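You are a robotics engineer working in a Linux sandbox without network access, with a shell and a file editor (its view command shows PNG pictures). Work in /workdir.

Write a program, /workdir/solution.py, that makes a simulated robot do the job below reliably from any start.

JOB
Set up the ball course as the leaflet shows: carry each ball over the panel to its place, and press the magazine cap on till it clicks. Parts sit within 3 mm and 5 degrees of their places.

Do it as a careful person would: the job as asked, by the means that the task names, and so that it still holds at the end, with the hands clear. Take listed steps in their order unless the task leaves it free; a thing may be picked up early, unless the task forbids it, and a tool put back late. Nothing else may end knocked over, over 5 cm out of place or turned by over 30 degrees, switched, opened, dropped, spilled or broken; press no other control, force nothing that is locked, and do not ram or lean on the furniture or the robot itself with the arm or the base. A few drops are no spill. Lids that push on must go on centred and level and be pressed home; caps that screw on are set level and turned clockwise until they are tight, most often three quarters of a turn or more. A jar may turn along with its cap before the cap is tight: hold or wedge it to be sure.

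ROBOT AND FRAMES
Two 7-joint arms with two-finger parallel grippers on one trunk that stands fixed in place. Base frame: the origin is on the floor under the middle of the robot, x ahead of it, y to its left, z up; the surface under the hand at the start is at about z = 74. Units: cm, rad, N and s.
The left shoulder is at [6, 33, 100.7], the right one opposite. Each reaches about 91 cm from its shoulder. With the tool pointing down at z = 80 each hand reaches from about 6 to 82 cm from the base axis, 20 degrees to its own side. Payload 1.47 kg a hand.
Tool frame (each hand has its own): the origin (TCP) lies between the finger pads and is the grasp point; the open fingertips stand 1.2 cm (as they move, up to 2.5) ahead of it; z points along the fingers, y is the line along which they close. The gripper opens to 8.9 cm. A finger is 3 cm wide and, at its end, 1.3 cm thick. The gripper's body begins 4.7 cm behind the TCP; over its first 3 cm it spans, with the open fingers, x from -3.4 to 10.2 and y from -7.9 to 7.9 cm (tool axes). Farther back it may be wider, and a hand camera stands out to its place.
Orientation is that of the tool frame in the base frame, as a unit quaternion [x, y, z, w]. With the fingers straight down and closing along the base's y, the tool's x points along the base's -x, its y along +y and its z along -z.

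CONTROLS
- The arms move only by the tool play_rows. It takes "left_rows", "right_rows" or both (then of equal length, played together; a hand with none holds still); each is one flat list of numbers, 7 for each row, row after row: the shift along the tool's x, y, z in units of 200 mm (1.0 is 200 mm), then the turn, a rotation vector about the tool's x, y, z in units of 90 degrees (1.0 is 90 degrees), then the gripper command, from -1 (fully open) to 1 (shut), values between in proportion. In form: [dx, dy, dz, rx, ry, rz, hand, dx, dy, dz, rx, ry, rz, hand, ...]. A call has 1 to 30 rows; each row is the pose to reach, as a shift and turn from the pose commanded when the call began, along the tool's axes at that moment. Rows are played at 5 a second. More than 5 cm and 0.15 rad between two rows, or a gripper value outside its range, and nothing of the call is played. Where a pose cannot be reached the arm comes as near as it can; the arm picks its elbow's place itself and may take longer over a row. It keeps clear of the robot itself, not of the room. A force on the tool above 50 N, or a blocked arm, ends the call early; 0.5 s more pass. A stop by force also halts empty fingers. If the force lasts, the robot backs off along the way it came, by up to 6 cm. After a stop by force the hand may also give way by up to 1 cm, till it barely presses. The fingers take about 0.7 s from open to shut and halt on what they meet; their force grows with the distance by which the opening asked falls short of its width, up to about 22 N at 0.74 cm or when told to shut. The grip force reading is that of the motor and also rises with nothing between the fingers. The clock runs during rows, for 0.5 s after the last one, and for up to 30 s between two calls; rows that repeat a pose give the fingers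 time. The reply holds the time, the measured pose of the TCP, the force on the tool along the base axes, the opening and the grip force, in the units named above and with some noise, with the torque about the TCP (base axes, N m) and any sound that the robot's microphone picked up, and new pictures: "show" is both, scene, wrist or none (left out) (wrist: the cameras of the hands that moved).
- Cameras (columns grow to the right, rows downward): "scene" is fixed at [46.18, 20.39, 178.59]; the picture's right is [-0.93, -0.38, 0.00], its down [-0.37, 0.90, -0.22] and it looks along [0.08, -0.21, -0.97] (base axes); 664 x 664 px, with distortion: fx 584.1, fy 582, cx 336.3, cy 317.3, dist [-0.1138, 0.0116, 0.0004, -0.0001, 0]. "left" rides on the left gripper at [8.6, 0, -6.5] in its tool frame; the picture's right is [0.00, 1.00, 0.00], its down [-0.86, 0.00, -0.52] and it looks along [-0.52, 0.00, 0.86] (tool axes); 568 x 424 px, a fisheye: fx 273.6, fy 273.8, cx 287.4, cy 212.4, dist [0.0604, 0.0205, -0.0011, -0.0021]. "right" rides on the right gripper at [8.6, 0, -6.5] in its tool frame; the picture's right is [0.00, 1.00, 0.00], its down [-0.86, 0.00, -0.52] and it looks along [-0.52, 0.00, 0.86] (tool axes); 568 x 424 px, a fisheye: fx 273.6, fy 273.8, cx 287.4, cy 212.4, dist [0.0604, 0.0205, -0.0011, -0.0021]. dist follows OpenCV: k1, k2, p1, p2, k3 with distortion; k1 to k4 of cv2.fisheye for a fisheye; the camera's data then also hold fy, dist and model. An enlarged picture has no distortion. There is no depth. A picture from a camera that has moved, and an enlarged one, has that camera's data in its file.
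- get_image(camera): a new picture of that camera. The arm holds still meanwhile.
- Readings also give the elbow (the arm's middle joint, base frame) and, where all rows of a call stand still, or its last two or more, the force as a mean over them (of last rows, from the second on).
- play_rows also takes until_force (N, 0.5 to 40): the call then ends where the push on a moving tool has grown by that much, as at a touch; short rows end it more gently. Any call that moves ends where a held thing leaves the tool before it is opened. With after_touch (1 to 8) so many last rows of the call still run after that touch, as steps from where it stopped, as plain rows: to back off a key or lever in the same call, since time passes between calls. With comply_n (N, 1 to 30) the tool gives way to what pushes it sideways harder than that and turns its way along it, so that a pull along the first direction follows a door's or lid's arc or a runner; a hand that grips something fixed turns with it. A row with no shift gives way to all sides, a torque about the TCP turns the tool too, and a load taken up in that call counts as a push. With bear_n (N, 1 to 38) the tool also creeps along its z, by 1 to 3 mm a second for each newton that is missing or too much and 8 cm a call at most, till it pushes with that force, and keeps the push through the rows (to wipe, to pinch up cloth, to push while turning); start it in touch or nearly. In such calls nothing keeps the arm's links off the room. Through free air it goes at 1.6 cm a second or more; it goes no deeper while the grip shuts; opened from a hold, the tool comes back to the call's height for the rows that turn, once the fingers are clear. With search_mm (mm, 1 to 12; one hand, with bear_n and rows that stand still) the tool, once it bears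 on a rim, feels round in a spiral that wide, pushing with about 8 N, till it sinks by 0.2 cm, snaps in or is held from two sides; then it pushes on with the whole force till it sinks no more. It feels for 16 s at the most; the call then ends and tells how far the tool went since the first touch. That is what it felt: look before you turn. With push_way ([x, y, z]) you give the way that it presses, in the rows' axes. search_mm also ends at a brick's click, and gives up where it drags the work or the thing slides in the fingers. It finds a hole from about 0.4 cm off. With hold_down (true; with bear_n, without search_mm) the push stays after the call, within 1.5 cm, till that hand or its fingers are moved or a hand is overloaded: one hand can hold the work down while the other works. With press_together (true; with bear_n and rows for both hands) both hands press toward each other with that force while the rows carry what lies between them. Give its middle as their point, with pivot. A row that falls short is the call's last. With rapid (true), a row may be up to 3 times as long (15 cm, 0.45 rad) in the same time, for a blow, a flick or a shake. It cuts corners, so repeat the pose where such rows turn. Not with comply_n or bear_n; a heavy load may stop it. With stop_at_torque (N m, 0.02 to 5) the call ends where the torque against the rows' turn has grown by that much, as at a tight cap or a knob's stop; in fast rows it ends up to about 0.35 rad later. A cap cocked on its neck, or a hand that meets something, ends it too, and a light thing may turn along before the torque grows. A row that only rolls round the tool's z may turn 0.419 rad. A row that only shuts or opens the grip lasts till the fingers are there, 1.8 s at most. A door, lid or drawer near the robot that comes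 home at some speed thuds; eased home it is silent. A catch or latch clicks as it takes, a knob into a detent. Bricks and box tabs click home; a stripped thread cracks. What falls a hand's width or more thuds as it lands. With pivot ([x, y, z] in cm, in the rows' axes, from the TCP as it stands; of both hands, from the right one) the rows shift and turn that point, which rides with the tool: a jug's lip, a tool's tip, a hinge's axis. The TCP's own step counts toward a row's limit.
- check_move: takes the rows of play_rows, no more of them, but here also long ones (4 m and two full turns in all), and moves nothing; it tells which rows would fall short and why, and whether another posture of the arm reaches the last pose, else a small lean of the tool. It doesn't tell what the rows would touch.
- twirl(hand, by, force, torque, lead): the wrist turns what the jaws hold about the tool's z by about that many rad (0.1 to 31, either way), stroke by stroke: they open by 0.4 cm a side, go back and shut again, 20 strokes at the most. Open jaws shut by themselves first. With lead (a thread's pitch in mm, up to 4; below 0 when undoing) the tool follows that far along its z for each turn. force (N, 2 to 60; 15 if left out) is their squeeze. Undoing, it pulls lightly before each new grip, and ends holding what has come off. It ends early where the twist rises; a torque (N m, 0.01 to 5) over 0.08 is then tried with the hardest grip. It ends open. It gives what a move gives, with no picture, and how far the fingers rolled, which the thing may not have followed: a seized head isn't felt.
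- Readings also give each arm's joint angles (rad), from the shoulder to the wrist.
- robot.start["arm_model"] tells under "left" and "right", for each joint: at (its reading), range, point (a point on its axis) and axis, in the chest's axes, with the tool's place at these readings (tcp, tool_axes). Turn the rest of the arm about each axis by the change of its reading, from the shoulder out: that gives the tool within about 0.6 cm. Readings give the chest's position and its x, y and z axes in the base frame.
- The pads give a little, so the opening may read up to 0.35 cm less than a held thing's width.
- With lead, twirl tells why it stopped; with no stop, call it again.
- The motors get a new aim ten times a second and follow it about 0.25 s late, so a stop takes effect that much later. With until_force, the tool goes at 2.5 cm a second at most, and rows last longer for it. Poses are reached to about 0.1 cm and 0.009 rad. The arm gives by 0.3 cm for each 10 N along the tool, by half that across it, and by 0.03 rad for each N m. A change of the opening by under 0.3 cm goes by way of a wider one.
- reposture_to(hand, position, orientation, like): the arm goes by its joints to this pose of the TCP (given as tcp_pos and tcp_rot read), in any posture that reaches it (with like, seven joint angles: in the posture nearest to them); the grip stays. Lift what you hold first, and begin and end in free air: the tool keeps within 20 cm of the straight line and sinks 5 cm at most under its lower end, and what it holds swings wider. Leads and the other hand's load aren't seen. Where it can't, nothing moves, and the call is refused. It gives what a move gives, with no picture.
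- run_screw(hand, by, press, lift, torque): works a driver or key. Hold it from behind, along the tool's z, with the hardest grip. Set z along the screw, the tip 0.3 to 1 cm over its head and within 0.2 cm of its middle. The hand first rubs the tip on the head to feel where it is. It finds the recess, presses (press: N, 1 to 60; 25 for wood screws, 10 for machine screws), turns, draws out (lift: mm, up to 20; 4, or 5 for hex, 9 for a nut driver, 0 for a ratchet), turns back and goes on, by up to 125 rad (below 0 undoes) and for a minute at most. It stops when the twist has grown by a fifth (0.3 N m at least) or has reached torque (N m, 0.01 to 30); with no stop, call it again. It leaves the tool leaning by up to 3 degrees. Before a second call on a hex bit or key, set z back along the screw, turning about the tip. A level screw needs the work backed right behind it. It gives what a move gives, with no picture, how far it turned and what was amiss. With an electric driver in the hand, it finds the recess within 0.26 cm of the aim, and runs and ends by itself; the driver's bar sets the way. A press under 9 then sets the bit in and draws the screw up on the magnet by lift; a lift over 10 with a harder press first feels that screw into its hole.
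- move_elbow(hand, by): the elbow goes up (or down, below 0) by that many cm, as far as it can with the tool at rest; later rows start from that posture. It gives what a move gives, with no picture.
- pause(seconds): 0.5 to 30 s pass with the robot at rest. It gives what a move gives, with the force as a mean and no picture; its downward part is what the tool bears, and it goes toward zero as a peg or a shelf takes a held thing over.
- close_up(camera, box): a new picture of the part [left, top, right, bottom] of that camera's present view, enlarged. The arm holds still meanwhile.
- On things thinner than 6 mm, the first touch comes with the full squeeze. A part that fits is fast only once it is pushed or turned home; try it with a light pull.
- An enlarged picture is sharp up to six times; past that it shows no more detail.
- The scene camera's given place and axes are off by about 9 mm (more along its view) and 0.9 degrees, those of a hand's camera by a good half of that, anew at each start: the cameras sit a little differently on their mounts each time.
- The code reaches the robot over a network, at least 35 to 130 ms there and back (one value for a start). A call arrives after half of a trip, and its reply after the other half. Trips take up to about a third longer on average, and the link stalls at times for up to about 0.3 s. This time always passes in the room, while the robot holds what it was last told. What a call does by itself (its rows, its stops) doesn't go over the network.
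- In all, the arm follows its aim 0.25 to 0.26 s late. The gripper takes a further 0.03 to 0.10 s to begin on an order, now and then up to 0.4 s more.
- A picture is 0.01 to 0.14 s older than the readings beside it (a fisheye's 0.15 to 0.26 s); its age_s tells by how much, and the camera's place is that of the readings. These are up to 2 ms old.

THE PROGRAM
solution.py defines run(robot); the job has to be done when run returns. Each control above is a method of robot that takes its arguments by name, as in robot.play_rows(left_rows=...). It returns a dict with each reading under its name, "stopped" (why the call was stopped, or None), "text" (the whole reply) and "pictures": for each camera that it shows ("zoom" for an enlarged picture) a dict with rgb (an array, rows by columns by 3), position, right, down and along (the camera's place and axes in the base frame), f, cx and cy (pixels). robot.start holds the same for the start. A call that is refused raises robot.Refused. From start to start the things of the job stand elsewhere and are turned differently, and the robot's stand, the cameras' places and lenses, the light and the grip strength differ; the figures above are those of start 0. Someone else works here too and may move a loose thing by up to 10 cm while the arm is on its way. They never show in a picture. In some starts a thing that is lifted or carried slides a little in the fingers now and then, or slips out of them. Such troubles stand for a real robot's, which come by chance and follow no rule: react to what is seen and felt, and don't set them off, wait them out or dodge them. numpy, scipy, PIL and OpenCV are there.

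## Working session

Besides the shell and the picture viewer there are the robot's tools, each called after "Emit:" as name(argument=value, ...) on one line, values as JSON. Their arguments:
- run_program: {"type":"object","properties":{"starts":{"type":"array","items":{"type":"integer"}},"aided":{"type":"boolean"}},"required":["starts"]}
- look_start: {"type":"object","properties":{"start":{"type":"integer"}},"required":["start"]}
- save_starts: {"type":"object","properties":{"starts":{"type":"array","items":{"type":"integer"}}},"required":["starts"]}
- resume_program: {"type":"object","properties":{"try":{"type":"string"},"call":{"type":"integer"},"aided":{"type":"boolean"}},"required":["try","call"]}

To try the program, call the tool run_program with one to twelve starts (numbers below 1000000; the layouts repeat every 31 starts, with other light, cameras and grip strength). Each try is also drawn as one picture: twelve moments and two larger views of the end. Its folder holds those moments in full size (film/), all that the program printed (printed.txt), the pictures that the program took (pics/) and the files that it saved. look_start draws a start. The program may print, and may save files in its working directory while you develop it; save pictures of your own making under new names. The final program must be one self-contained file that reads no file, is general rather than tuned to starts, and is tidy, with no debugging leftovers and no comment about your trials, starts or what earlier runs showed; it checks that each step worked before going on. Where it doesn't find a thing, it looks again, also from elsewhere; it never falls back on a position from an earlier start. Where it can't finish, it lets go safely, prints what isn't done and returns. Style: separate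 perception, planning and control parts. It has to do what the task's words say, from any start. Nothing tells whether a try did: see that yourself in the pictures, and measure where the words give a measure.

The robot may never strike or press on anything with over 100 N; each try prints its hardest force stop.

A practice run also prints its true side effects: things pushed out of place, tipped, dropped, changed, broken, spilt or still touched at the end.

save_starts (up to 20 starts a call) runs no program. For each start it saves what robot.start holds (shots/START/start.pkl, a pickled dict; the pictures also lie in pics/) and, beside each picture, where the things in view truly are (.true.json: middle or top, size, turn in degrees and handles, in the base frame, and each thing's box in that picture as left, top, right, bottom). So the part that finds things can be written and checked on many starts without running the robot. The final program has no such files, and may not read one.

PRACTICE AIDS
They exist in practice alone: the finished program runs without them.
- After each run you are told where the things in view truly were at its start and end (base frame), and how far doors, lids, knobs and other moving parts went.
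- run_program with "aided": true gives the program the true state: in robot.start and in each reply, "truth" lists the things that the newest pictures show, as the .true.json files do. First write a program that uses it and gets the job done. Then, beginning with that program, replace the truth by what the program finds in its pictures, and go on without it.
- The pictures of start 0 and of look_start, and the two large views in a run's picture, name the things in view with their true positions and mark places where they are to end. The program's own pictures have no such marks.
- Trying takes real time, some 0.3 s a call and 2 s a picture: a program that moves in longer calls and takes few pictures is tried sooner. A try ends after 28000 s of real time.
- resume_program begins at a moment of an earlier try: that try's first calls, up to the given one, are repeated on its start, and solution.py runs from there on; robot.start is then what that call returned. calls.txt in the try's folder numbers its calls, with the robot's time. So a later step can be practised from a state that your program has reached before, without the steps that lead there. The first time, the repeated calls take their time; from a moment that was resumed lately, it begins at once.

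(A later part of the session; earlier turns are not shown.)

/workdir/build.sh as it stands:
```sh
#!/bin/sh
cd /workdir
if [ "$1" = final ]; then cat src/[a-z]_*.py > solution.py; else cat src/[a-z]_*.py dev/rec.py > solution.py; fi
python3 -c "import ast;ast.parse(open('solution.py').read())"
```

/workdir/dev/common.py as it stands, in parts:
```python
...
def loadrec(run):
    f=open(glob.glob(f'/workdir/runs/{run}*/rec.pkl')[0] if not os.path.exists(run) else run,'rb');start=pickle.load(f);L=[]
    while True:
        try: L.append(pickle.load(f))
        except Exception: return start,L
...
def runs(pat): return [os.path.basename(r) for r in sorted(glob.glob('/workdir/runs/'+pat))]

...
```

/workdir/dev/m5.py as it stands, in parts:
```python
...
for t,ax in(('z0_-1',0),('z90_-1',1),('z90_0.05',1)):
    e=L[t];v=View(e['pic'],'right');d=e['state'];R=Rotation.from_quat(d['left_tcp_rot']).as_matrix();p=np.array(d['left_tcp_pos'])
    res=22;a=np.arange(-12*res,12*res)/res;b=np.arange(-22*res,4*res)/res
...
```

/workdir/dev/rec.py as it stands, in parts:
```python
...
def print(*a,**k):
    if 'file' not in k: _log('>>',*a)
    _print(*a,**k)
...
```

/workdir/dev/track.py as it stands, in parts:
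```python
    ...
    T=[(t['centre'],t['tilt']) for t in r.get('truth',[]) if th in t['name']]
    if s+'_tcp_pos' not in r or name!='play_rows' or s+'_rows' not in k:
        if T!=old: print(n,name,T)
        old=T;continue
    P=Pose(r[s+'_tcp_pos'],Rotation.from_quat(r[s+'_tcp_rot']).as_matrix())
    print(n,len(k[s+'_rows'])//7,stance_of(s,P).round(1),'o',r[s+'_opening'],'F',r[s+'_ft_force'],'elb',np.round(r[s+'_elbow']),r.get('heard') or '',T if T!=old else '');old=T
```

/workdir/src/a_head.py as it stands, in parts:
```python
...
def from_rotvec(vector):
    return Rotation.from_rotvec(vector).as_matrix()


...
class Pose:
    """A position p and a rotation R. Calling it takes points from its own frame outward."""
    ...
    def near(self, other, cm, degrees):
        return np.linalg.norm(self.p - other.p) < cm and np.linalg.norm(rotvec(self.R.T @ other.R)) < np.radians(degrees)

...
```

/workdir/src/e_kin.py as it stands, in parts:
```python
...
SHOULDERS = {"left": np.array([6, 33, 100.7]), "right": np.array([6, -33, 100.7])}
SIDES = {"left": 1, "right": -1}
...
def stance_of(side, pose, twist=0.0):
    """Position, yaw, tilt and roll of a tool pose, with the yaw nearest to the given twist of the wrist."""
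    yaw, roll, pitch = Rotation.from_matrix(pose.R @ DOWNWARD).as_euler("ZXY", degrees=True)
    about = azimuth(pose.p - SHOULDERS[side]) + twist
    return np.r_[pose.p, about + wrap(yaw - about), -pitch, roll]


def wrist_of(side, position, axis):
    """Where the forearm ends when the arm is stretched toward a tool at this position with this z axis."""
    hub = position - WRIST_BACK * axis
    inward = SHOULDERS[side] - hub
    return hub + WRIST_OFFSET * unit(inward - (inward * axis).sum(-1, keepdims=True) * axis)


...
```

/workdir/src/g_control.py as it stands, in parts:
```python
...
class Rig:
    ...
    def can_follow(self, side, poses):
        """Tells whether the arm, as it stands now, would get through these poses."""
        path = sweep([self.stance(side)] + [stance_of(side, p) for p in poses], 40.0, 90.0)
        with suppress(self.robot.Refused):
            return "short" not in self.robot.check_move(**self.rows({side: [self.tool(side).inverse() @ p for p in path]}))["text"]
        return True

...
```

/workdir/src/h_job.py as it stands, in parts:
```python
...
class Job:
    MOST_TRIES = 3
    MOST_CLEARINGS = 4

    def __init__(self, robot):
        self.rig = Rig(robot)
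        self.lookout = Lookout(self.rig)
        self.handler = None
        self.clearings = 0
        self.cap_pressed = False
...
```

View /workdir/v/a.png

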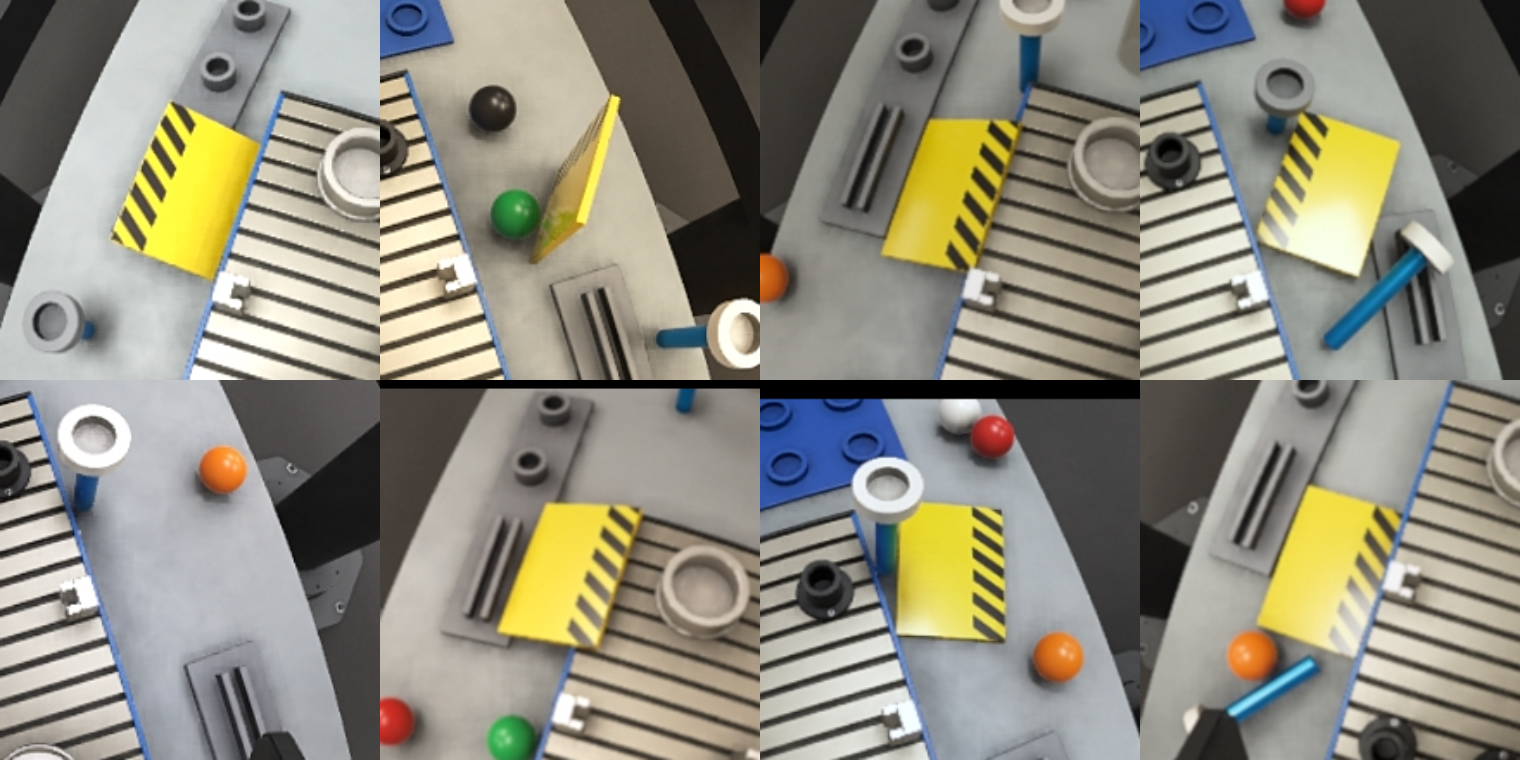

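```bash
cd /workdir; sed -i 's/MOST_TRIES = 3/MOST_TRIES = 4/' src/h_job.py; ./build.sh; cat dev/tries.py
```

```text
import glob,re,sys
for f in sorted(glob.glob('/workdir/runs/%s*/dev.log'%sys.argv[1])):
    out=[];th=None;n=0;last=None
    for l in open(f):
        m=re.search(r'PLAN (.*?) (left|right|NONE)|CLEAR (\w+)',l)
        if m:
            if th and n>1: out.append('%s x%d'%(th,n))
            th=m.group(1) or 'clear';n=0
            if m.group(3): out.append('CLEAR '+m.group(3))
        if 'touch' in l or 'changed by as much' in l: n+=1
        elif 'call play_rows' in l and 'stopped' in l: out.append('%s:%s'%(l.split()[0],l.split('):')[-1].strip()[:28]))
        if '>>' in l and 'real' not in l and 'set up' not in l: out.append('%s:%s'%(l.split()[0],l.split('>>')[1].strip()[:70].replace('Setback: the ','')))
        if 'MOVED' in l: out.append(l.strip())
        last=l
    print(f.split('/')[-2][4:],last.split()[1]+'s','|',' | '.join(out))
```

Emit:
run_program(starts=[139,140,141,142,143,144,145,146,147,148,149,150], aided=true)

```text
start 139: the program ran to its end; ended at 489 s after 295 calls; force stops 0; side effects: none; picture: runs/022_start139/film.png
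truly, at the start (base frame, cm): magazine tube middle [79.5, 5.1, 80.1], turned 67.0 degrees; tall ball stand middle [50.3, 43.4, 79.4], turned -131.0 degrees; short ball stand middle [43.7, 20.9, 75.5], turned 53.0 degrees; hurdle plate middle [52.5, 4.8, 79.0], turned -81.0 degrees; practice ball middle [46.0, -26.4, 75.9], turned 153.0 degrees; practice ball middle [55.5, -12.1, 75.9], turned -22.0 degrees; practice ball middle [78.0, -11.2, 75.9], turned 150.0 degrees; practice ball middle [46.9, -16.6, 75.9], turned -73.0 degrees; practice ball middle [47.6, -5.8, 75.9], turned -168.0 degrees; magazine cap middle [60.8, 31.5, 74.9], turned 40.0 degrees; parts rack middle [51.4, 11.7, 75.3], turned -81.0 degrees; ball rack middle [61.5, -23.5, 74.5], turned -90.0 degrees
truly, at the end (base frame, cm): magazine tube middle [65.6, 16.5, 83.7], turned 67.0 degrees; tall ball stand middle [69.5, -6.0, 82.8], turned -171.0 degrees; short ball stand middle [61.5, -6.0, 80.8], turned -112.0 degrees; hurdle plate middle [65.6, 5.0, 81.2], turned 0.0 degrees; practice ball middle [65.5, 16.7, 79.5], turned 180.0 degrees; practice ball middle [65.6, 16.4, 83.3], turned -74.0 degrees; practice ball middle [69.5, -6.0, 89.6], turned -83.0 degrees; practice ball middle [61.5, -6.0, 85.6], turned -168.0 degrees; magazine cap middle [65.6, 16.5, 89.9], turned 9.0 degrees
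The ball course is set up.
real 996 cpu 96

start 140: the program ran to its end; ended at 469 s after 282 calls; force stops 0; side effects: none; picture: runs/022_start140/film.png
truly, at the start (base frame, cm): magazine tube middle [41.6, 34.1, 80.1], turned -174.0 degrees; tall ball stand middle [53.0, 30.7, 79.4], turned 55.0 degrees; short ball stand middle [69.7, 9.8, 77.4], turned 79.0 degrees; hurdle plate middle [37.6, 4.9, 79.0], turned -101.0 degrees; practice ball middle [44.3, -16.4, 75.9], turned 54.0 degrees; practice ball middle [46.1, -31.1, 76.4], turned -89.0 degrees; practice ball middle [70.8, -4.4, 75.9], turned 171.0 degrees; practice ball middle [37.0, -6.2, 75.9], turned 92.0 degrees; practice ball middle [69.3, -11.8, 75.9], turned -171.0 degrees; magazine cap middle [49.5, 22.3, 74.9], turned 20.0 degrees; parts rack middle [39.0, 11.7, 75.3], turned -101.0 degrees; ball rack middle [55.2, -31.0, 74.5], turned -94.0 degrees
truly, at the end (base frame, cm): magazine tube middle [55.5, 11.5, 83.7], turned 166.0 degrees; tall ball stand middle [59.5, -10.9, 82.8], turned 15.0 degrees; short ball stand middle [51.5, -11.0, 80.8], turned 49.0 degrees; hurdle plate middle [55.6, 0.0, 81.2], turned 180.0 degrees; practice ball middle [55.6, 11.4, 79.5], turned 35.0 degrees; practice ball middle [55.4, 11.6, 83.3], turned -48.0 degrees; practice ball middle [55.6, 11.4, 87.1], turned -174.0 degrees; practice ball middle [59.5, -10.9, 89.6], turned 63.0 degrees; practice ball middle [51.5, -11.0, 85.6], turned -172.0 degrees; magazine cap middle [55.5, 11.5, 89.9], turned -51.0 degrees
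The ball course is set up.
real 1034 cpu 124

start 141: the program ran to its end; ended at 534 s after 346 calls; force stops 1, the hardest at 52 N; side effects: none; picture: runs/022_start141/film.png
truly, at the start (base frame, cm): magazine tube middle [60.5, 39.0, 80.1], turned -169.0 degrees; tall ball stand middle [38.2, 33.6, 79.4], turned -175.0 degrees; short ball stand middle [56.5, 24.1, 77.4], turned -146.0 degrees; hurdle plate middle [26.3, 18.5, 79.0], turned -100.0 degrees; practice ball middle [42.5, -4.6, 75.9], turned -117.0 degrees; practice ball middle [32.6, 1.5, 75.9], turned -95.0 degrees; practice ball middle [56.0, 3.7, 75.9], turned 96.0 degrees; practice ball middle [38.9, -24.5, 75.9], turned -141.0 degrees; practice ball middle [29.4, -27.6, 75.9], turned -98.0 degrees; magazine cap middle [49.3, 46.2, 74.9], turned -49.0 degrees; parts rack middle [27.5, 25.4, 75.3], turned -100.0 degrees; ball rack middle [41.5, -13.5, 74.5], turned -90.0 degrees; leaflet middle [74.9, 10.2, 87.3], turned -88.0 degrees
truly, at the end (base frame, cm): magazine tube middle [45.5, 26.5, 83.7], turned 171.0 degrees; tall ball stand middle [49.5, 4.0, 82.8], turned 145.0 degrees; short ball stand middle [41.5, 4.0, 80.8], turned -176.0 degrees; hurdle plate middle [45.5, 15.1, 81.2], turned -180.0 degrees; practice ball middle [45.5, 26.4, 79.5], turned -38.0 degrees; practice ball middle [49.5, 4.0, 89.6], turned -101.0 degrees; practice ball middle [41.5, 4.0, 85.6], turned -77.0 degrees; magazine cap middle [45.5, 26.5, 89.9], turned -80.0 degrees; parts rack middle [27.5, 25.4, 75.3], turned -100.0 degrees; ring binder middle [67.5, -42.0, 89.9], turned -90.0 degrees
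Setback: no hand can take the orange ball to its place.
The ball course is set up.
real 1082 cpu 105

start 142: the program ran to its end; ended at 459 s after 290 calls; force stops 0; side effects: none; picture: runs/022_start142/film.png
truly, at the start (base frame, cm): magazine tube middle [72.8, -9.1, 80.1], turned 53.0 degrees; tall ball stand middle [69.7, 0.7, 79.4], turned 144.0 degrees; short ball stand middle [37.9, 10.3, 77.4], turned 165.0 degrees; hurdle plate middle [45.4, -10.7, 79.0], turned -91.0 degrees; practice ball middle [48.0, -22.7, 75.9], turned 61.0 degrees; practice ball middle [40.3, -23.9, 75.9], turned 81.0 degrees; practice ball middle [73.7, -21.9, 75.9], turned 82.0 degrees; practice ball middle [58.4, -51.6, 75.9], turned -47.0 degrees; practice ball middle [40.5, -41.0, 75.9], turned 47.0 degrees; magazine cap middle [62.6, 17.6, 74.9], turned 140.0 degrees; ball rack middle [56.5, -38.5, 74.5], turned -90.0 degrees; parts rack middle [45.6, -3.7, 75.3], turned -91.0 degrees
truly, at the end (base frame, cm): magazine tube middle [60.5, 1.5, 83.7], turned 63.0 degrees; tall ball stand middle [64.5, -21.0, 82.8], turned 134.0 degrees; short ball stand middle [56.5, -21.0, 80.8], turned 125.0 degrees; hurdle plate middle [60.6, -10.0, 81.2], turned 180.0 degrees; practice ball middle [60.5, 1.7, 79.5], turned 94.0 degrees; practice ball middle [60.4, 1.4, 83.3], turned 124.0 degrees; practice ball middle [60.5, 1.7, 87.1], turned 112.0 degrees; practice ball middle [64.5, -21.0, 89.6], turned 3.0 degrees; practice ball middle [56.5, -21.0, 85.6], turned 78.0 degrees; magazine cap middle [60.5, 1.5, 89.9], turned 130.0 degrees
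The ball course is set up.
real 974 cpu 86

start 143: the program ran to its end; ended at 470 s after 297 calls; force stops 0; side effects: none; picture: runs/022_start143/film.png
truly, at the start (base frame, cm): magazine tube middle [64.3, 31.0, 80.1], turned -156.0 degrees; tall ball stand middle [65.1, 18.3, 79.4], turned -97.0 degrees; short ball stand middle [33.8, 8.8, 77.4], turned 177.0 degrees; hurdle plate middle [42.0, 14.5, 79.0], turned -104.0 degrees; practice ball middle [42.4, -10.7, 75.9], turned 159.0 degrees; practice ball middle [34.3, -18.8, 75.9], turned 130.0 degrees; practice ball middle [59.4, -37.6, 75.9], turned -160.0 degrees; practice ball middle [45.6, -37.3, 75.9], turned -81.0 degrees; practice ball middle [66.2, 1.6, 75.9], turned -151.0 degrees; magazine cap middle [48.8, 43.1, 74.9], turned 117.0 degrees; ball rack middle [51.5, -23.5, 74.5], turned -90.0 degrees; parts rack middle [43.7, 21.3, 75.3], turned -104.0 degrees; ring binder middle [77.5, -52.0, 89.9], turned -90.0 degrees
truly, at the end (base frame, cm): magazine tube middle [55.5, 16.5, 83.7], turned -178.0 degrees; tall ball stand middle [59.5, -6.0, 82.8], turned -127.0 degrees; short ball stand middle [51.5, -6.0, 80.8], turned 177.0 degrees; hurdle plate middle [55.6, 5.0, 81.2], turned -180.0 degrees; practice ball middle [55.7, 16.5, 79.5], turned 157.0 degrees; practice ball middle [55.4, 16.6, 83.3], turned 165.0 degrees; practice ball middle [59.5, -6.0, 89.6], turned -42.0 degrees; practice ball middle [51.5, -6.0, 85.6], turned 170.0 degrees; magazine cap middle [55.5, 16.5, 89.9], turned 73.0 degrees
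The ball course is set up.
real 952 cpu 89

start 144: the program ran to its end; ended at 489 s after 302 calls; force stops 0; side effects: none; picture: runs/022_start144/film.png
truly, at the start (base frame, cm): magazine tube middle [65.8, 27.9, 80.1], turned 149.0 degrees; tall ball stand middle [33.1, 22.1, 79.4], turned -32.0 degrees; short ball stand middle [48.9, 32.6, 77.4], turned 152.0 degrees; hurdle plate middle [41.4, 8.1, 79.0], turned -89.0 degrees; practice ball middle [36.3, -32.8, 75.9], turned -60.0 degrees; practice ball middle [38.0, -8.3, 75.9], turned 128.0 degrees; practice ball middle [66.5, -22.6, 75.9], turned 88.0 degrees; practice ball middle [66.1, -15.9, 75.9], turned -46.0 degrees; practice ball middle [45.1, -16.0, 75.9], turned 147.0 degrees; magazine cap middle [69.1, 8.8, 74.9], turned 164.0 degrees; parts rack middle [41.3, 15.1, 75.3], turned -89.0 degrees; ball rack middle [51.5, -28.5, 74.5], turned -90.0 degrees
truly, at the end (base frame, cm): magazine tube middle [55.5, 11.5, 83.7], turned 121.0 degrees; tall ball stand middle [59.5, -11.0, 82.8], turned -72.0 degrees; short ball stand middle [51.5, -11.0, 80.8], turned 103.0 degrees; hurdle plate middle [55.6, 0.0, 81.2], turned 180.0 degrees; practice ball middle [55.4, 11.3, 79.5], turned -20.0 degrees; practice ball middle [55.5, 11.6, 83.3], turned 168.0 degrees; practice ball middle [59.5, -11.0, 89.6], turned -6.0 degrees; practice ball middle [51.5, -11.0, 85.6], turned 165.0 degrees; magazine cap middle [55.5, 11.5, 89.9], turned 146.0 degrees
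The ball course is set up.
real 1037 cpu 127

start 145: the program ran to its end; ended at 452 s after 293 calls; force stops 0; side effects: none; picture: runs/022_start145/film.png
truly, at the start (base frame, cm): magazine tube middle [84.1, 34.8, 80.1], turned 38.0 degrees; tall ball stand middle [69.6, 20.2, 79.4], turned -21.0 degrees; short ball stand middle [74.5, 28.1, 77.4], turned -86.0 degrees; hurdle plate middle [42.7, 9.8, 79.0], turned -85.0 degrees; practice ball middle [54.7, -35.7, 75.9], turned -129.0 degrees; practice ball middle [70.5, -12.6, 75.9], turned -124.0 degrees; practice ball middle [50.2, -5.3, 75.9], turned -57.0 degrees; practice ball middle [74.3, -27.6, 75.9], turned 132.0 degrees; practice ball middle [41.5, -15.6, 75.9], turned -144.0 degrees; magazine cap middle [58.5, 30.0, 74.9], turned 89.0 degrees; parts rack middle [42.1, 16.7, 75.3], turned -85.0 degrees; ball rack middle [56.5, -23.5, 74.5], turned -90.0 degrees
truly, at the end (base frame, cm): magazine tube middle [60.4, 16.5, 83.7], turned 18.0 degrees; tall ball stand middle [64.5, -6.0, 82.8], turned -51.0 degrees; short ball stand middle [56.5, -6.0, 80.8], turned -156.0 degrees; hurdle plate middle [60.5, 5.0, 81.2], turned 0.0 degrees; practice ball middle [60.5, 16.7, 79.5], turned -87.0 degrees; practice ball middle [60.4, 16.4, 83.3], turned -29.0 degrees; practice ball middle [64.5, -6.0, 89.6], turned 162.0 degrees; practice ball middle [56.5, -6.0, 85.6], turned -144.0 degrees; magazine cap middle [60.4, 16.5, 89.9], turned 18.0 degrees
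The ball course is set up.
real 903 cpu 86

start 146: the program ran to its end; ended at 562 s after 321 calls; force stops 0; side effects: none; picture: runs/022_start146/film.png
truly, at the start (base frame, cm): magazine tube middle [62.0, 22.5, 80.1], turned 61.0 degrees; tall ball stand middle [47.3, 39.2, 79.4], turned 13.0 degrees; short ball stand middle [63.9, 13.4, 77.4], turned -23.0 degrees; hurdle plate middle [35.7, 10.2, 79.0], turned -100.0 degrees; practice ball middle [60.4, -6.3, 75.9], turned 99.0 degrees; practice ball middle [39.8, -0.4, 75.9], turned -167.0 degrees; practice ball middle [31.6, -6.0, 75.9], turned 148.0 degrees; practice ball middle [53.9, -39.9, 75.9], turned -135.0 degrees; practice ball middle [31.5, -13.3, 75.9], turned 116.0 degrees; magazine cap middle [62.3, 3.5, 74.9], turned 147.0 degrees; parts rack middle [37.0, 17.1, 75.3], turned -100.0 degrees; ball rack middle [46.5, -23.5, 74.5], turned -90.0 degrees; leaflet middle [80.4, 14.5, 87.3], turned -89.0 degrees
truly, at the end (base frame, cm): magazine tube middle [50.5, 16.6, 83.7], turned 51.0 degrees; tall ball stand middle [54.5, -5.9, 82.8], turned -36.0 degrees; short ball stand middle [46.5, -6.0, 80.8], turned -53.0 degrees; hurdle plate middle [50.5, 5.0, 81.2], turned 180.0 degrees; practice ball middle [50.5, 16.7, 79.5], turned 70.0 degrees; practice ball middle [50.5, 16.4, 83.3], turned 166.0 degrees; practice ball middle [54.5, -5.9, 89.6], turned -84.0 degrees; practice ball middle [46.5, -6.0, 85.6], turned 105.0 degrees; magazine cap middle [50.5, 16.6, 89.9], turned 117.0 degrees
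The ball course is set up.
real 1212 cpu 207

start 147: the program ran to its end; ended at 455 s after 286 calls; force stops 0; side effects: none; picture: runs/022_start147/film.png
truly, at the start (base frame, cm): magazine tube middle [54.2, 46.9, 80.1], turned 17.0 degrees; tall ball stand middle [74.0, 28.3, 79.4], turned -46.0 degrees; short ball stand middle [44.3, 41.3, 77.4], turned 93.0 degrees; hurdle plate middle [46.9, 16.8, 79.0], turned -90.0 degrees; practice ball middle [69.8, -29.0, 75.9], turned -165.0 degrees; practice ball middle [48.6, 5.0, 75.9], turned -137.0 degrees; practice ball middle [50.9, -33.2, 75.9], turned 100.0 degrees; practice ball middle [46.3, -16.3, 75.9], turned 115.0 degrees; practice ball middle [55.4, 7.2, 75.9], turned -161.0 degrees; magazine cap middle [62.9, 40.1, 74.9], turned -136.0 degrees; parts rack middle [46.9, 23.8, 75.3], turned -90.0 degrees; ball rack middle [61.5, -18.5, 74.5], turned -90.0 degrees
truly, at the end (base frame, cm): magazine tube middle [65.5, 21.5, 83.7], turned -12.0 degrees; tall ball stand middle [69.5, -1.0, 82.8], turned -86.0 degrees; short ball stand middle [61.5, -1.0, 80.8], turned 53.0 degrees; hurdle plate middle [65.5, 10.1, 81.2], turned 0.0 degrees; practice ball middle [65.4, 21.7, 79.5], turned -123.0 degrees; practice ball middle [65.5, 21.4, 83.3], turned -120.0 degrees; practice ball middle [69.5, -1.0, 89.6], turned 125.0 degrees; practice ball middle [61.5, -1.0, 85.6], turned 179.0 degrees; magazine cap middle [65.5, 21.5, 89.9], turned -166.0 degrees
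The ball course is set up.
real 1009 cpu 111

start 148: the program ran to its end; ended at 470 s after 283 calls; force stops 0; side effects: none; picture: runs/022_start148/film.png
truly, at the start (base frame, cm): magazine tube middle [64.8, 24.2, 80.1], turned 140.0 degrees; tall ball stand middle [46.1, 6.1, 79.4], turned -87.0 degrees; short ball stand middle [64.7, 0.8, 77.4], turned 40.0 degrees; hurdle plate middle [36.0, 4.6, 79.0], turned -90.0 degrees; practice ball middle [67.6, -6.8, 75.9], turned 173.0 degrees; practice ball middle [40.0, -39.0, 75.9], turned -32.0 degrees; practice ball middle [35.5, -10.0, 75.9], turned -66.0 degrees; practice ball middle [34.4, -21.9, 75.9], turned 156.0 degrees; practice ball middle [49.4, -44.1, 75.9], turned -55.0 degrees; magazine cap middle [44.2, 17.3, 74.9], turned -162.0 degrees; ball rack middle [51.5, -28.5, 74.5], turned -90.0 degrees; parts rack middle [36.0, 11.6, 75.3], turned -90.0 degrees
truly, at the end (base frame, cm): magazine tube middle [55.5, 11.5, 83.7], turned 130.0 degrees; tall ball stand middle [59.5, -11.0, 82.8], turned -137.0 degrees; short ball stand middle [51.5, -11.0, 80.8], turned -6.0 degrees; hurdle plate middle [55.6, 0.0, 81.2], turned 180.0 degrees; practice ball middle [55.6, 11.4, 79.5], turned -126.0 degrees; practice ball middle [55.4, 11.6, 83.3], turned -18.0 degrees; practice ball middle [59.5, -11.0, 89.6], turned 166.0 degrees; practice ball middle [51.5, -11.0, 85.6], turned -15.0 degrees; magazine cap middle [55.5, 11.5, 89.9], turned -171.0 degrees
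The ball course is set up.
real 986 cpu 100

start 149: the program ran to its end; ended at 502 s after 328 calls; force stops 0; side effects: none; picture: runs/022_start149/film.png
truly, at the start (base frame, cm): magazine tube middle [61.4, 35.7, 80.1], turned -121.0 degrees; tall ball stand middle [75.0, 15.7, 79.4], turned 57.0 degrees; short ball stand middle [48.7, -7.5, 77.4], turned -87.0 degrees; hurdle plate middle [53.0, 9.8, 79.0], turned -84.0 degrees; practice ball middle [47.8, -26.3, 75.9], turned 153.0 degrees; practice ball middle [79.5, -28.1, 75.9], turned -65.0 degrees; practice ball middle [48.3, -15.6, 75.9], turned -114.0 degrees; practice ball middle [46.6, -33.0, 75.9], turned -21.0 degrees; practice ball middle [71.2, -40.0, 75.9], turned 167.0 degrees; magazine cap middle [79.2, -2.8, 74.9], turned -178.0 degrees; parts rack middle [52.3, 16.8, 75.3], turned -84.0 degrees; ball rack middle [61.5, -28.5, 74.5], turned -90.0 degrees
truly, at the end (base frame, cm): magazine tube middle [65.5, 11.5, 83.7], turned -141.0 degrees; tall ball stand middle [69.5, -11.0, 82.8], turned 107.0 degrees; short ball stand middle [61.5, -11.0, 80.8], turned -97.0 degrees; hurdle plate middle [65.6, 0.0, 81.2], turned 180.0 degrees; practice ball middle [65.7, 11.6, 79.5], turned -169.0 degrees; practice ball middle [65.4, 11.5, 83.3], turned -28.0 degrees; practice ball middle [69.5, -11.0, 89.6], turned -1.0 degrees; practice ball middle [61.5, -11.0, 85.6], turned -113.0 degrees; magazine cap middle [65.5, 11.5, 89.9], turned -118.0 degrees
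The ball course is set up.
real 1049 cpu 98

start 150: the program ran to its end; ended at 466 s after 307 calls; force stops 0; side effects: none; picture: runs/022_start150/film.png
truly, at the start (base frame, cm): magazine tube middle [60.5, 22.7, 80.1], turned -59.0 degrees; tall ball stand middle [39.5, 10.2, 79.4], turned 178.0 degrees; short ball stand middle [49.2, 28.0, 77.4], turned 49.0 degrees; hurdle plate middle [33.1, 1.4, 79.0], turned -86.0 degrees; practice ball middle [39.4, -12.0, 75.9], turned -151.0 degrees; practice ball middle [32.8, -22.4, 75.9], turned 95.0 degrees; practice ball middle [40.3, -18.5, 75.9], turned 1.0 degrees; practice ball middle [49.9, -44.2, 75.9], turned -54.0 degrees; practice ball middle [63.0, -34.2, 75.9], turned 30.0 degrees; magazine cap middle [32.2, 27.5, 74.9], turned 61.0 degrees; parts rack middle [32.6, 8.4, 75.3], turned -86.0 degrees; ball rack middle [46.5, -33.5, 74.5], turned -90.0 degrees
truly, at the end (base frame, cm): magazine tube middle [50.5, 6.5, 83.7], turned -80.0 degrees; tall ball stand middle [54.5, -16.0, 82.8], turned 158.0 degrees; short ball stand middle [46.5, -16.0, 80.8], turned 10.0 degrees; hurdle plate middle [50.5, -5.0, 81.2], turned 180.0 degrees; practice ball middle [50.7, 6.5, 79.5], turned -102.0 degrees; practice ball middle [50.4, 6.5, 83.3], turned 104.0 degrees; practice ball middle [50.7, 6.5, 87.1], turned 49.0 degrees; practice ball middle [54.5, -16.0, 89.6], turned 27.0 degrees; practice ball middle [46.5, -16.0, 85.6], turned 70.0 degrees; magazine cap middle [50.5, 6.5, 89.9], turned 40.0 degrees; ball rack middle [46.5, -33.5, 74.5], turned -90.0 degrees
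The ball course is set up.
real 966 cpu 91
```

```bash
cd /workdir/dev; python3 tries.py 022 | cut -c1-400; grep -n 'stopped' ../runs/022_start141/dev.log | grep -v 'as much as' | cut -c1-200; grep -v ' ex ' ../runs/022_start141/dev.log | grep -B8 -A14 'no hand' | cut -c1-170; grep -c 'TRUE slide' ../runs/022_*/dev.log | tr '\n' ' '
```

```text
start139 488s | 179:BEYOND pick | 181:UNWIND right [-0.07 -0.    0.07  1.72  0.01  0.08 -0.01] | 210:UNWIND right [-0.04  0.    0.04  1.71 -0.02  0.08  0.02]
start140 469s | 
start141 533s | 231:BEYOND pick | 233:UNWIND left [-0.1   0.    0.1   1.71  0.    0.09  0.  ] | 235:BEYOND pick | 238:BEYOND pick | 239:UNWIND left [ 0.54  1.39  1.75  1.16 -1.48  1.8   0.15] | 241:BEYOND pick | 244:BEYOND pick | 246:UNWIND left [-0.17 -0.    0.17  1.71  0.    0.09 -0.  ] | 248:BEYOND pick | 251:BEYOND pick | 253:UNWIND left [-0.22  0.    0.22  1.71  0.    0.08 -0.  ] | 255:BEYOND
start142 459s | 
start143 469s | 
start144 488s | 213:BEYOND pick | 215:UNWIND right [-0.26  0.    0.26  1.71 -0.01  0.08  0.01]
start145 451s | 
start146 562s | CLEAR short | 108:BEYOND pick | 110:UNWIND left [ 0.12 -0.   -0.12  1.71  0.01  0.09 -0.01]
start147 454s | 
start148 470s | 81:BEYOND place | 83:UNWIND right [ 0.13  0.   -0.12  1.71  0.02  0.09 -0.02]
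start149 502s | CLEAR cap
start150 465s | 
181:259 402    call play_rows None stopped in row 4 (right hand): the force on the tool passed its limit at 52 N (the reading
183:261 411    call play_rows None stopped in row 13 (left hand): the arm was blocked; the commanded pose is now the measured
253 391 >> UNWIND left [-0.22  0.    0.22  1.71  0.    0.08 -0.  ]
255 394 >> BEYOND pick
255 394 PLAN orange ball left 1.3 gap 2.00 [  29.  -28.   77. -120.   -0.    0.] [ 41.   4.  87. -29.   0.   0.]
258 400 >> BEYOND pick
259 402    call play_rows None stopped in row 4 (right hand): the force on the tool passed its limit at 52 N (the reading
260 406 >> UNWIND left [-0.16  0.    0.16  1.71 -0.01  0.09  0.01]
261 411    call play_rows None stopped in row 13 (left hand): the arm was blocked; the commanded pose is now the measured
262 411 >> BEYOND pick
262 411 >> Setback: no hand can take the orange ball to its place.
281 423 PLAN orange ball right 1.3 gap 2.00 [ 29. -28.  77.  10.  -0.   0.] [41.  4. 87. 31.  0. -0.]
284 440 >> BEYOND pick
286 445 >> UNWIND right [-0.45 -0.    0.45  1.71  0.01  0.08 -0.01]
297 460   grip [0.01 0.   1.46] [-0.1  0.   0.3] [-0.  0. -0.] open 3.75
300 468   grip [0.   0.   1.45] [-0.1  0.  -0.1] [ 0. -0.  0.] open 3.75
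302 471   over [-0.3 -0.1 10.6] F [-0.9  0.1  0.2]
303 474    call play_rows None stopped in row 9 (right hand): the force on the tool changed by as much as was asked; the 
303 474   over [ 0.2 -0.5  0.6] F [ 0.6 -1.2  0.5]
306 477 PLAN green ball left 1.2 gap 1.82 [ 39. -25.  77. -70.  -0.   0.] [ 49.   4.  91. -30.  -0.  -0.]
319 495   grip [0.07 0.   1.47] [ 0.5  0.  -0.3] [0. 0. 0.] open 3.76
322 504   grip [0.08 0.   1.5 ] [0.1 0.  0.3] [0. 0. 0.] open 3.76
324 506   over [ 0.3 -0.2  9.5] F [0.2 0.5 0. ]
325 509    call play_rows None stopped in row 10 (left hand): the force on the tool changed by as much as was asked; the 
325 509   over [ 1.8 -0.2 -0. ] F [0.1 0.2 1.2]
../runs/022_start139/dev.log:2 ../runs/022_start140/dev.log:2 ../runs/022_start141/dev.log:1 ../runs/022_start142/dev.log:1 ../runs/022_start143/dev.log:2 ../runs/022_start144/dev.log:4 ../runs/022_start145/dev.log:1 ../runs/022_start146/dev.log:1 ../runs/022_start147/dev.log:1 ../runs/022_start148/dev.log:3 ../runs/022_start149/dev.log:0 ../runs/022_start150/dev.log:2 
```

```bash
cd /workdir/dev; grep -v ' ex ' ../runs/022_start141/dev.log | sed -n '/^22[0-9] /,/^255/p' | grep PLAN | cut -c1-150; cat > _a.py <<'E'
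from common import *
start,L=loadrec('022_start141');L=[l for l in L if 'refused' not in l[2]]
for n in list(range(228,240))+list(range(255,263))+list(range(281,288)):
    name,k,r=L[n-1]
    if name=='check_move': print(n,'check',[s for s in k],r['text'][:330].replace('\n',' '));continue
    if 'left_tcp_pos' not in r: continue
    P={s:stance_of(s,Pose(r[s+'_tcp_pos'],Rotation.from_quat(r[s+'_tcp_rot']).as_matrix())).round() for s in SIDES}
    print(n,name[:4],[s[0] for s in k if s.endswith('rows')],P['left'],np.round(r['left_elbow']),P['right'],np.round(r['right_elbow']),np.round(r['left_joint angles'],1) if n in(230,237,258) else '')
E
python3 _a.py | cut -c1-400
```

```text
228 350 PLAN orange ball left 1.2 gap 2.00 [ 29. -28.  77. -70.  -0.   0.] [ 41.   4.  87. -29.   0.   0.]
235 364 PLAN orange ball left 1.2 gap 2.00 [ 29. -28.  77. -90.  -0.   0.] [ 41.   4.  87. -29.   0.   0.]
241 371 PLAN orange ball left 1.2 gap 2.00 [ 29. -28.  77. -40.  -0.   0.] [ 41.   4.  87. -29.   0.   0.]
248 382 PLAN orange ball left 1.2 gap 2.00 [ 29. -28.  77. -20.  -0.   0.] [ 41.   4.  87. -29.   0.   0.]
229 play ['r'] [ 50.   4.  96. -40.  -0.  -0.] [ 16.  29. 128.] [ 23. -18.  98.  10.  48.  -0.] [ 18. -60. 104.] 
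230 play ['l'] [ 29. -28.  91. -70.   0.   0.] [ 28.  14. 109.] [ 23. -18.  98.  10.  48.  -0.] [ 18. -60. 104.] [ 0.5  1.3  1.6  1.2 -1.3  1.7  0.5]
231 check ['left_rows'] left hand would fall short: row 1 (row 1: the arm would meet the other arm; short by 13.6 cm and 0.0 rad; no clear posture reaches the last pose from here; it does with the tool turned by [-0.244, 0.105, 0.0] rad about the base axes)
232 play ['l'] [ 29. -22.  92. -64.  -0.   1.] [ 31.  19. 107.] [ 23. -18.  99.  10.  49.  -0.] [ 19. -60. 105.] 
233 repo [] [ 72.  33. 135.  -0.  77.   0.] [ 11.  33. 130.] [ 23. -18.  98.  10.  48.  -0.] [ 18. -60. 105.] 
234 play ['l'] [ 31. -25.  93. -67.   3.  -0.] [ 22.  17. 120.] [ 23. -18.  98.  10.  48.  -0.] [ 18. -60. 105.] 
235 check ['left_rows'] left hand would fall short: row 1 (row 1: the arm would meet the other arm; short by 5.3 cm and 0.017 rad; no clear posture reaches the last pose from here; it does with the tool turned by [-0.244, 0.105, 0.0] rad about the base axes)
236 play ['r'] [ 31. -25.  93. -67.   3.  -0.] [ 22.  17. 121.] [ 23. -18.  98.  10.  48.  -0.] [ 18. -60. 104.] 
237 play ['l'] [ 29. -28.  91. -90.   0.   0.] [ 28.  14. 107.] [ 23. -18.  98.  10.  48.  -0.] [ 18. -60. 104.] [ 0.5  1.4  1.7  1.2 -1.5  1.8  0.2]
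238 check ['left_rows'] left hand would fall short: row 1 (row 1: the arm would meet the other arm; short by 13.6 cm and 0.0 rad; no clear posture reaches the last pose from here; it does with the tool turned by [-0.192, 0.192, 0.0] rad about the base axes)
239 play ['l'] [ 29. -28.  91. -90.   0.   0.] [ 28.  14. 107.] [ 23. -18.  98.  10.  48.  -0.] [ 18. -60. 104.] 
255 check ['left_rows'] left hand would fall short: row 1 (row 1: the arm would meet the other arm; short by 9.3 cm and 0.035 rad; no clear posture reaches the last pose from here; it does with the tool turned by [-0.244, 0.087, 0.0] rad about the base axes)
256 play ['r'] [ 32. -25.  94. -19.   4.  -0.] [ 22.  18. 121.] [ 23. -18.  98.  10.  48.  -0.] [ 18. -60. 105.] 
257 play ['l'] [  30.  -28.   91. -120.   -0.   -0.] [ 27.  14. 112.] [ 23. -18.  98.  10.  48.  -0.] [ 18. -60. 105.] 
258 check ['left_rows'] left hand would fall short: row 1 (row 1: the arm would meet the other arm; short by 13.4 cm and 0.0 rad; no clear posture reaches the last pose from here; it does with the tool turned by [-0.227, 0.14, 0.0] rad about the base axes)
259 play ['l'] [ 30. -14.  95. -93.   3.   1.] [ 33.  30. 113.] [ 23. -17.  99.  11.  49.   1.] [ 18. -60. 105.] 
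260 repo [] [ 72.  33. 135.   0.  77.   0.] [ 11.  33. 130.] [ 23. -17.  99.  11.  49.   1.] [ 19. -60. 105.] 
261 play ['l'] [  34.  -20.   94. -108.   17.    5.] [ 32.  29. 115.] [ 23. -17.  99.  11.  49.   1.] [ 19. -60. 105.] 
262 check ['left_rows'] left hand would fall short: row 1 (row 1: joint 1 at its end (1 is at the shoulder); short by 19.1 cm and 0.367 rad; no clear posture reaches the last pose from here; it does with the tool turned by [-0.227, 0.14, 0.0] rad about the base axes)
282 play ['l'] [ 30.  46. 110.  -0.  10.  -0.] [ -4.  60. 108.] [ 23. -17.  99.  11.  49.   2.] [ 18. -60. 104.] 
283 play ['r'] [ 30.  46. 110.  -0.  10.  -0.] [ -4.  60. 108.] [ 23. -17.  99.  11.  50.   2.] [ 18. -60. 104.] 
284 check ['right_rows'] right hand would fall short: row 1, 2 (row 1: the arm would meet the robot's body; short by 10.3 cm and 0.367 rad; another posture of the arm reaches the last pose)
285 play ['r'] [ 30.  46. 110.  -0.  10.  -0.] [ -4.  60. 108.] [ 23. -17.  99.  11.  50.   2.] [ 18. -60. 104.] 
286 repo [] [ 30.  46. 110.  -0.  10.  -0.] [ -4.  60. 108.] [ 72. -33. 135.   0.  77.   0.] [ 11. -33. 130.] 
287 play ['r'] [ 30.  46. 110.  -0.  10.  -0.] [ -4.  60. 108.] [ 29. -28.  91.  10.   0.  -0.] [-13. -28. 123.] 
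```

```bash
cd /workdir/dev; cat > short.py <<'E'
"""short.py pat: moves that ended far from their last row"""
from common import *
P=lambda r,s:Pose(r[s+'_tcp_pos'],Rotation.from_quat(r[s+'_tcp_rot']).as_matrix())
for run in runs(sys.argv[1]):
    start,L=loadrec('/workdir/runs/'+run+'/rec.pkl');L=[l for l in L if 'refused' not in l[2]];last=dict(start);out=[]
    for n,(name,k,r) in enumerate(L,1):
        if name=='play_rows' and 'until_force' not in k:
            for s in SIDES:
                if s+'_rows' in k:
                    w=np.array(k[s+'_rows'][-7:]);g=P(last,s)@Pose(w[:3]*20,from_rotvec(w[3:6]*np.pi/2));a=P(r,s)
                    if not a.near(g,2,8): out.append('%d %s from %s d%.0f to %s got %s'%(n,s,stance_of(s,P(last,s)).round()[:5],np.linalg.norm(wrist_of(s,P(last,s).p,P(last,s).axis)-SHOULDERS[s]),stance_of(s,g).round()[:5],stance_of(s,a).round()[:5]))
        if 'left_tcp_pos' in r: last=r
    print(run,len(out),*out[:3],sep='\n   ' if out else ' ')
E
python3 short.py '022_*' | sed 's/\. / /g; s/  */ /g' | cut -c1-170
```

```text
022_start139
 1
 178 right from [43 11 94 15 71.] d34 to [ 41 22 90 160 -7.] got [43 13 93 52 52.]
022_start140 0
022_start141
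 37
 65 right from [ 30 -46 110 -0 10.] d36 to [40 4 92 75 71.] got [ 36 -14 99 47 48.]
 199 right from [19 -2 92 15 71.] d19 to [ 30 -46 110 0 10.] got [ 23 -18 98 10 49.]
 212 right from [ 23 -18 98 10 48.] d12 to [ 30 -46 110 0 10.] got [ 23 -18 98 10 48.]
022_start142 0
022_start143 0
022_start144
 2
 212 right from [ 40 -31 92 60 71.] d21 to [33 22 90 60 0.] got [ 39 -26 91 60 64.]
 214 right from [ 39 -26 91 60 64.] d18 to [ 30 -46 110 0 10.] got [ 39 -26 91 60 64.]
022_start145 0
022_start146
 1
 107 left from [ 51 17 96 -20 0.] d44 to [60 -6 91 0 0.] got [59 -4 91 -2 0.]
022_start147 0
022_start148 0
022_start149 0
022_start150 0
```

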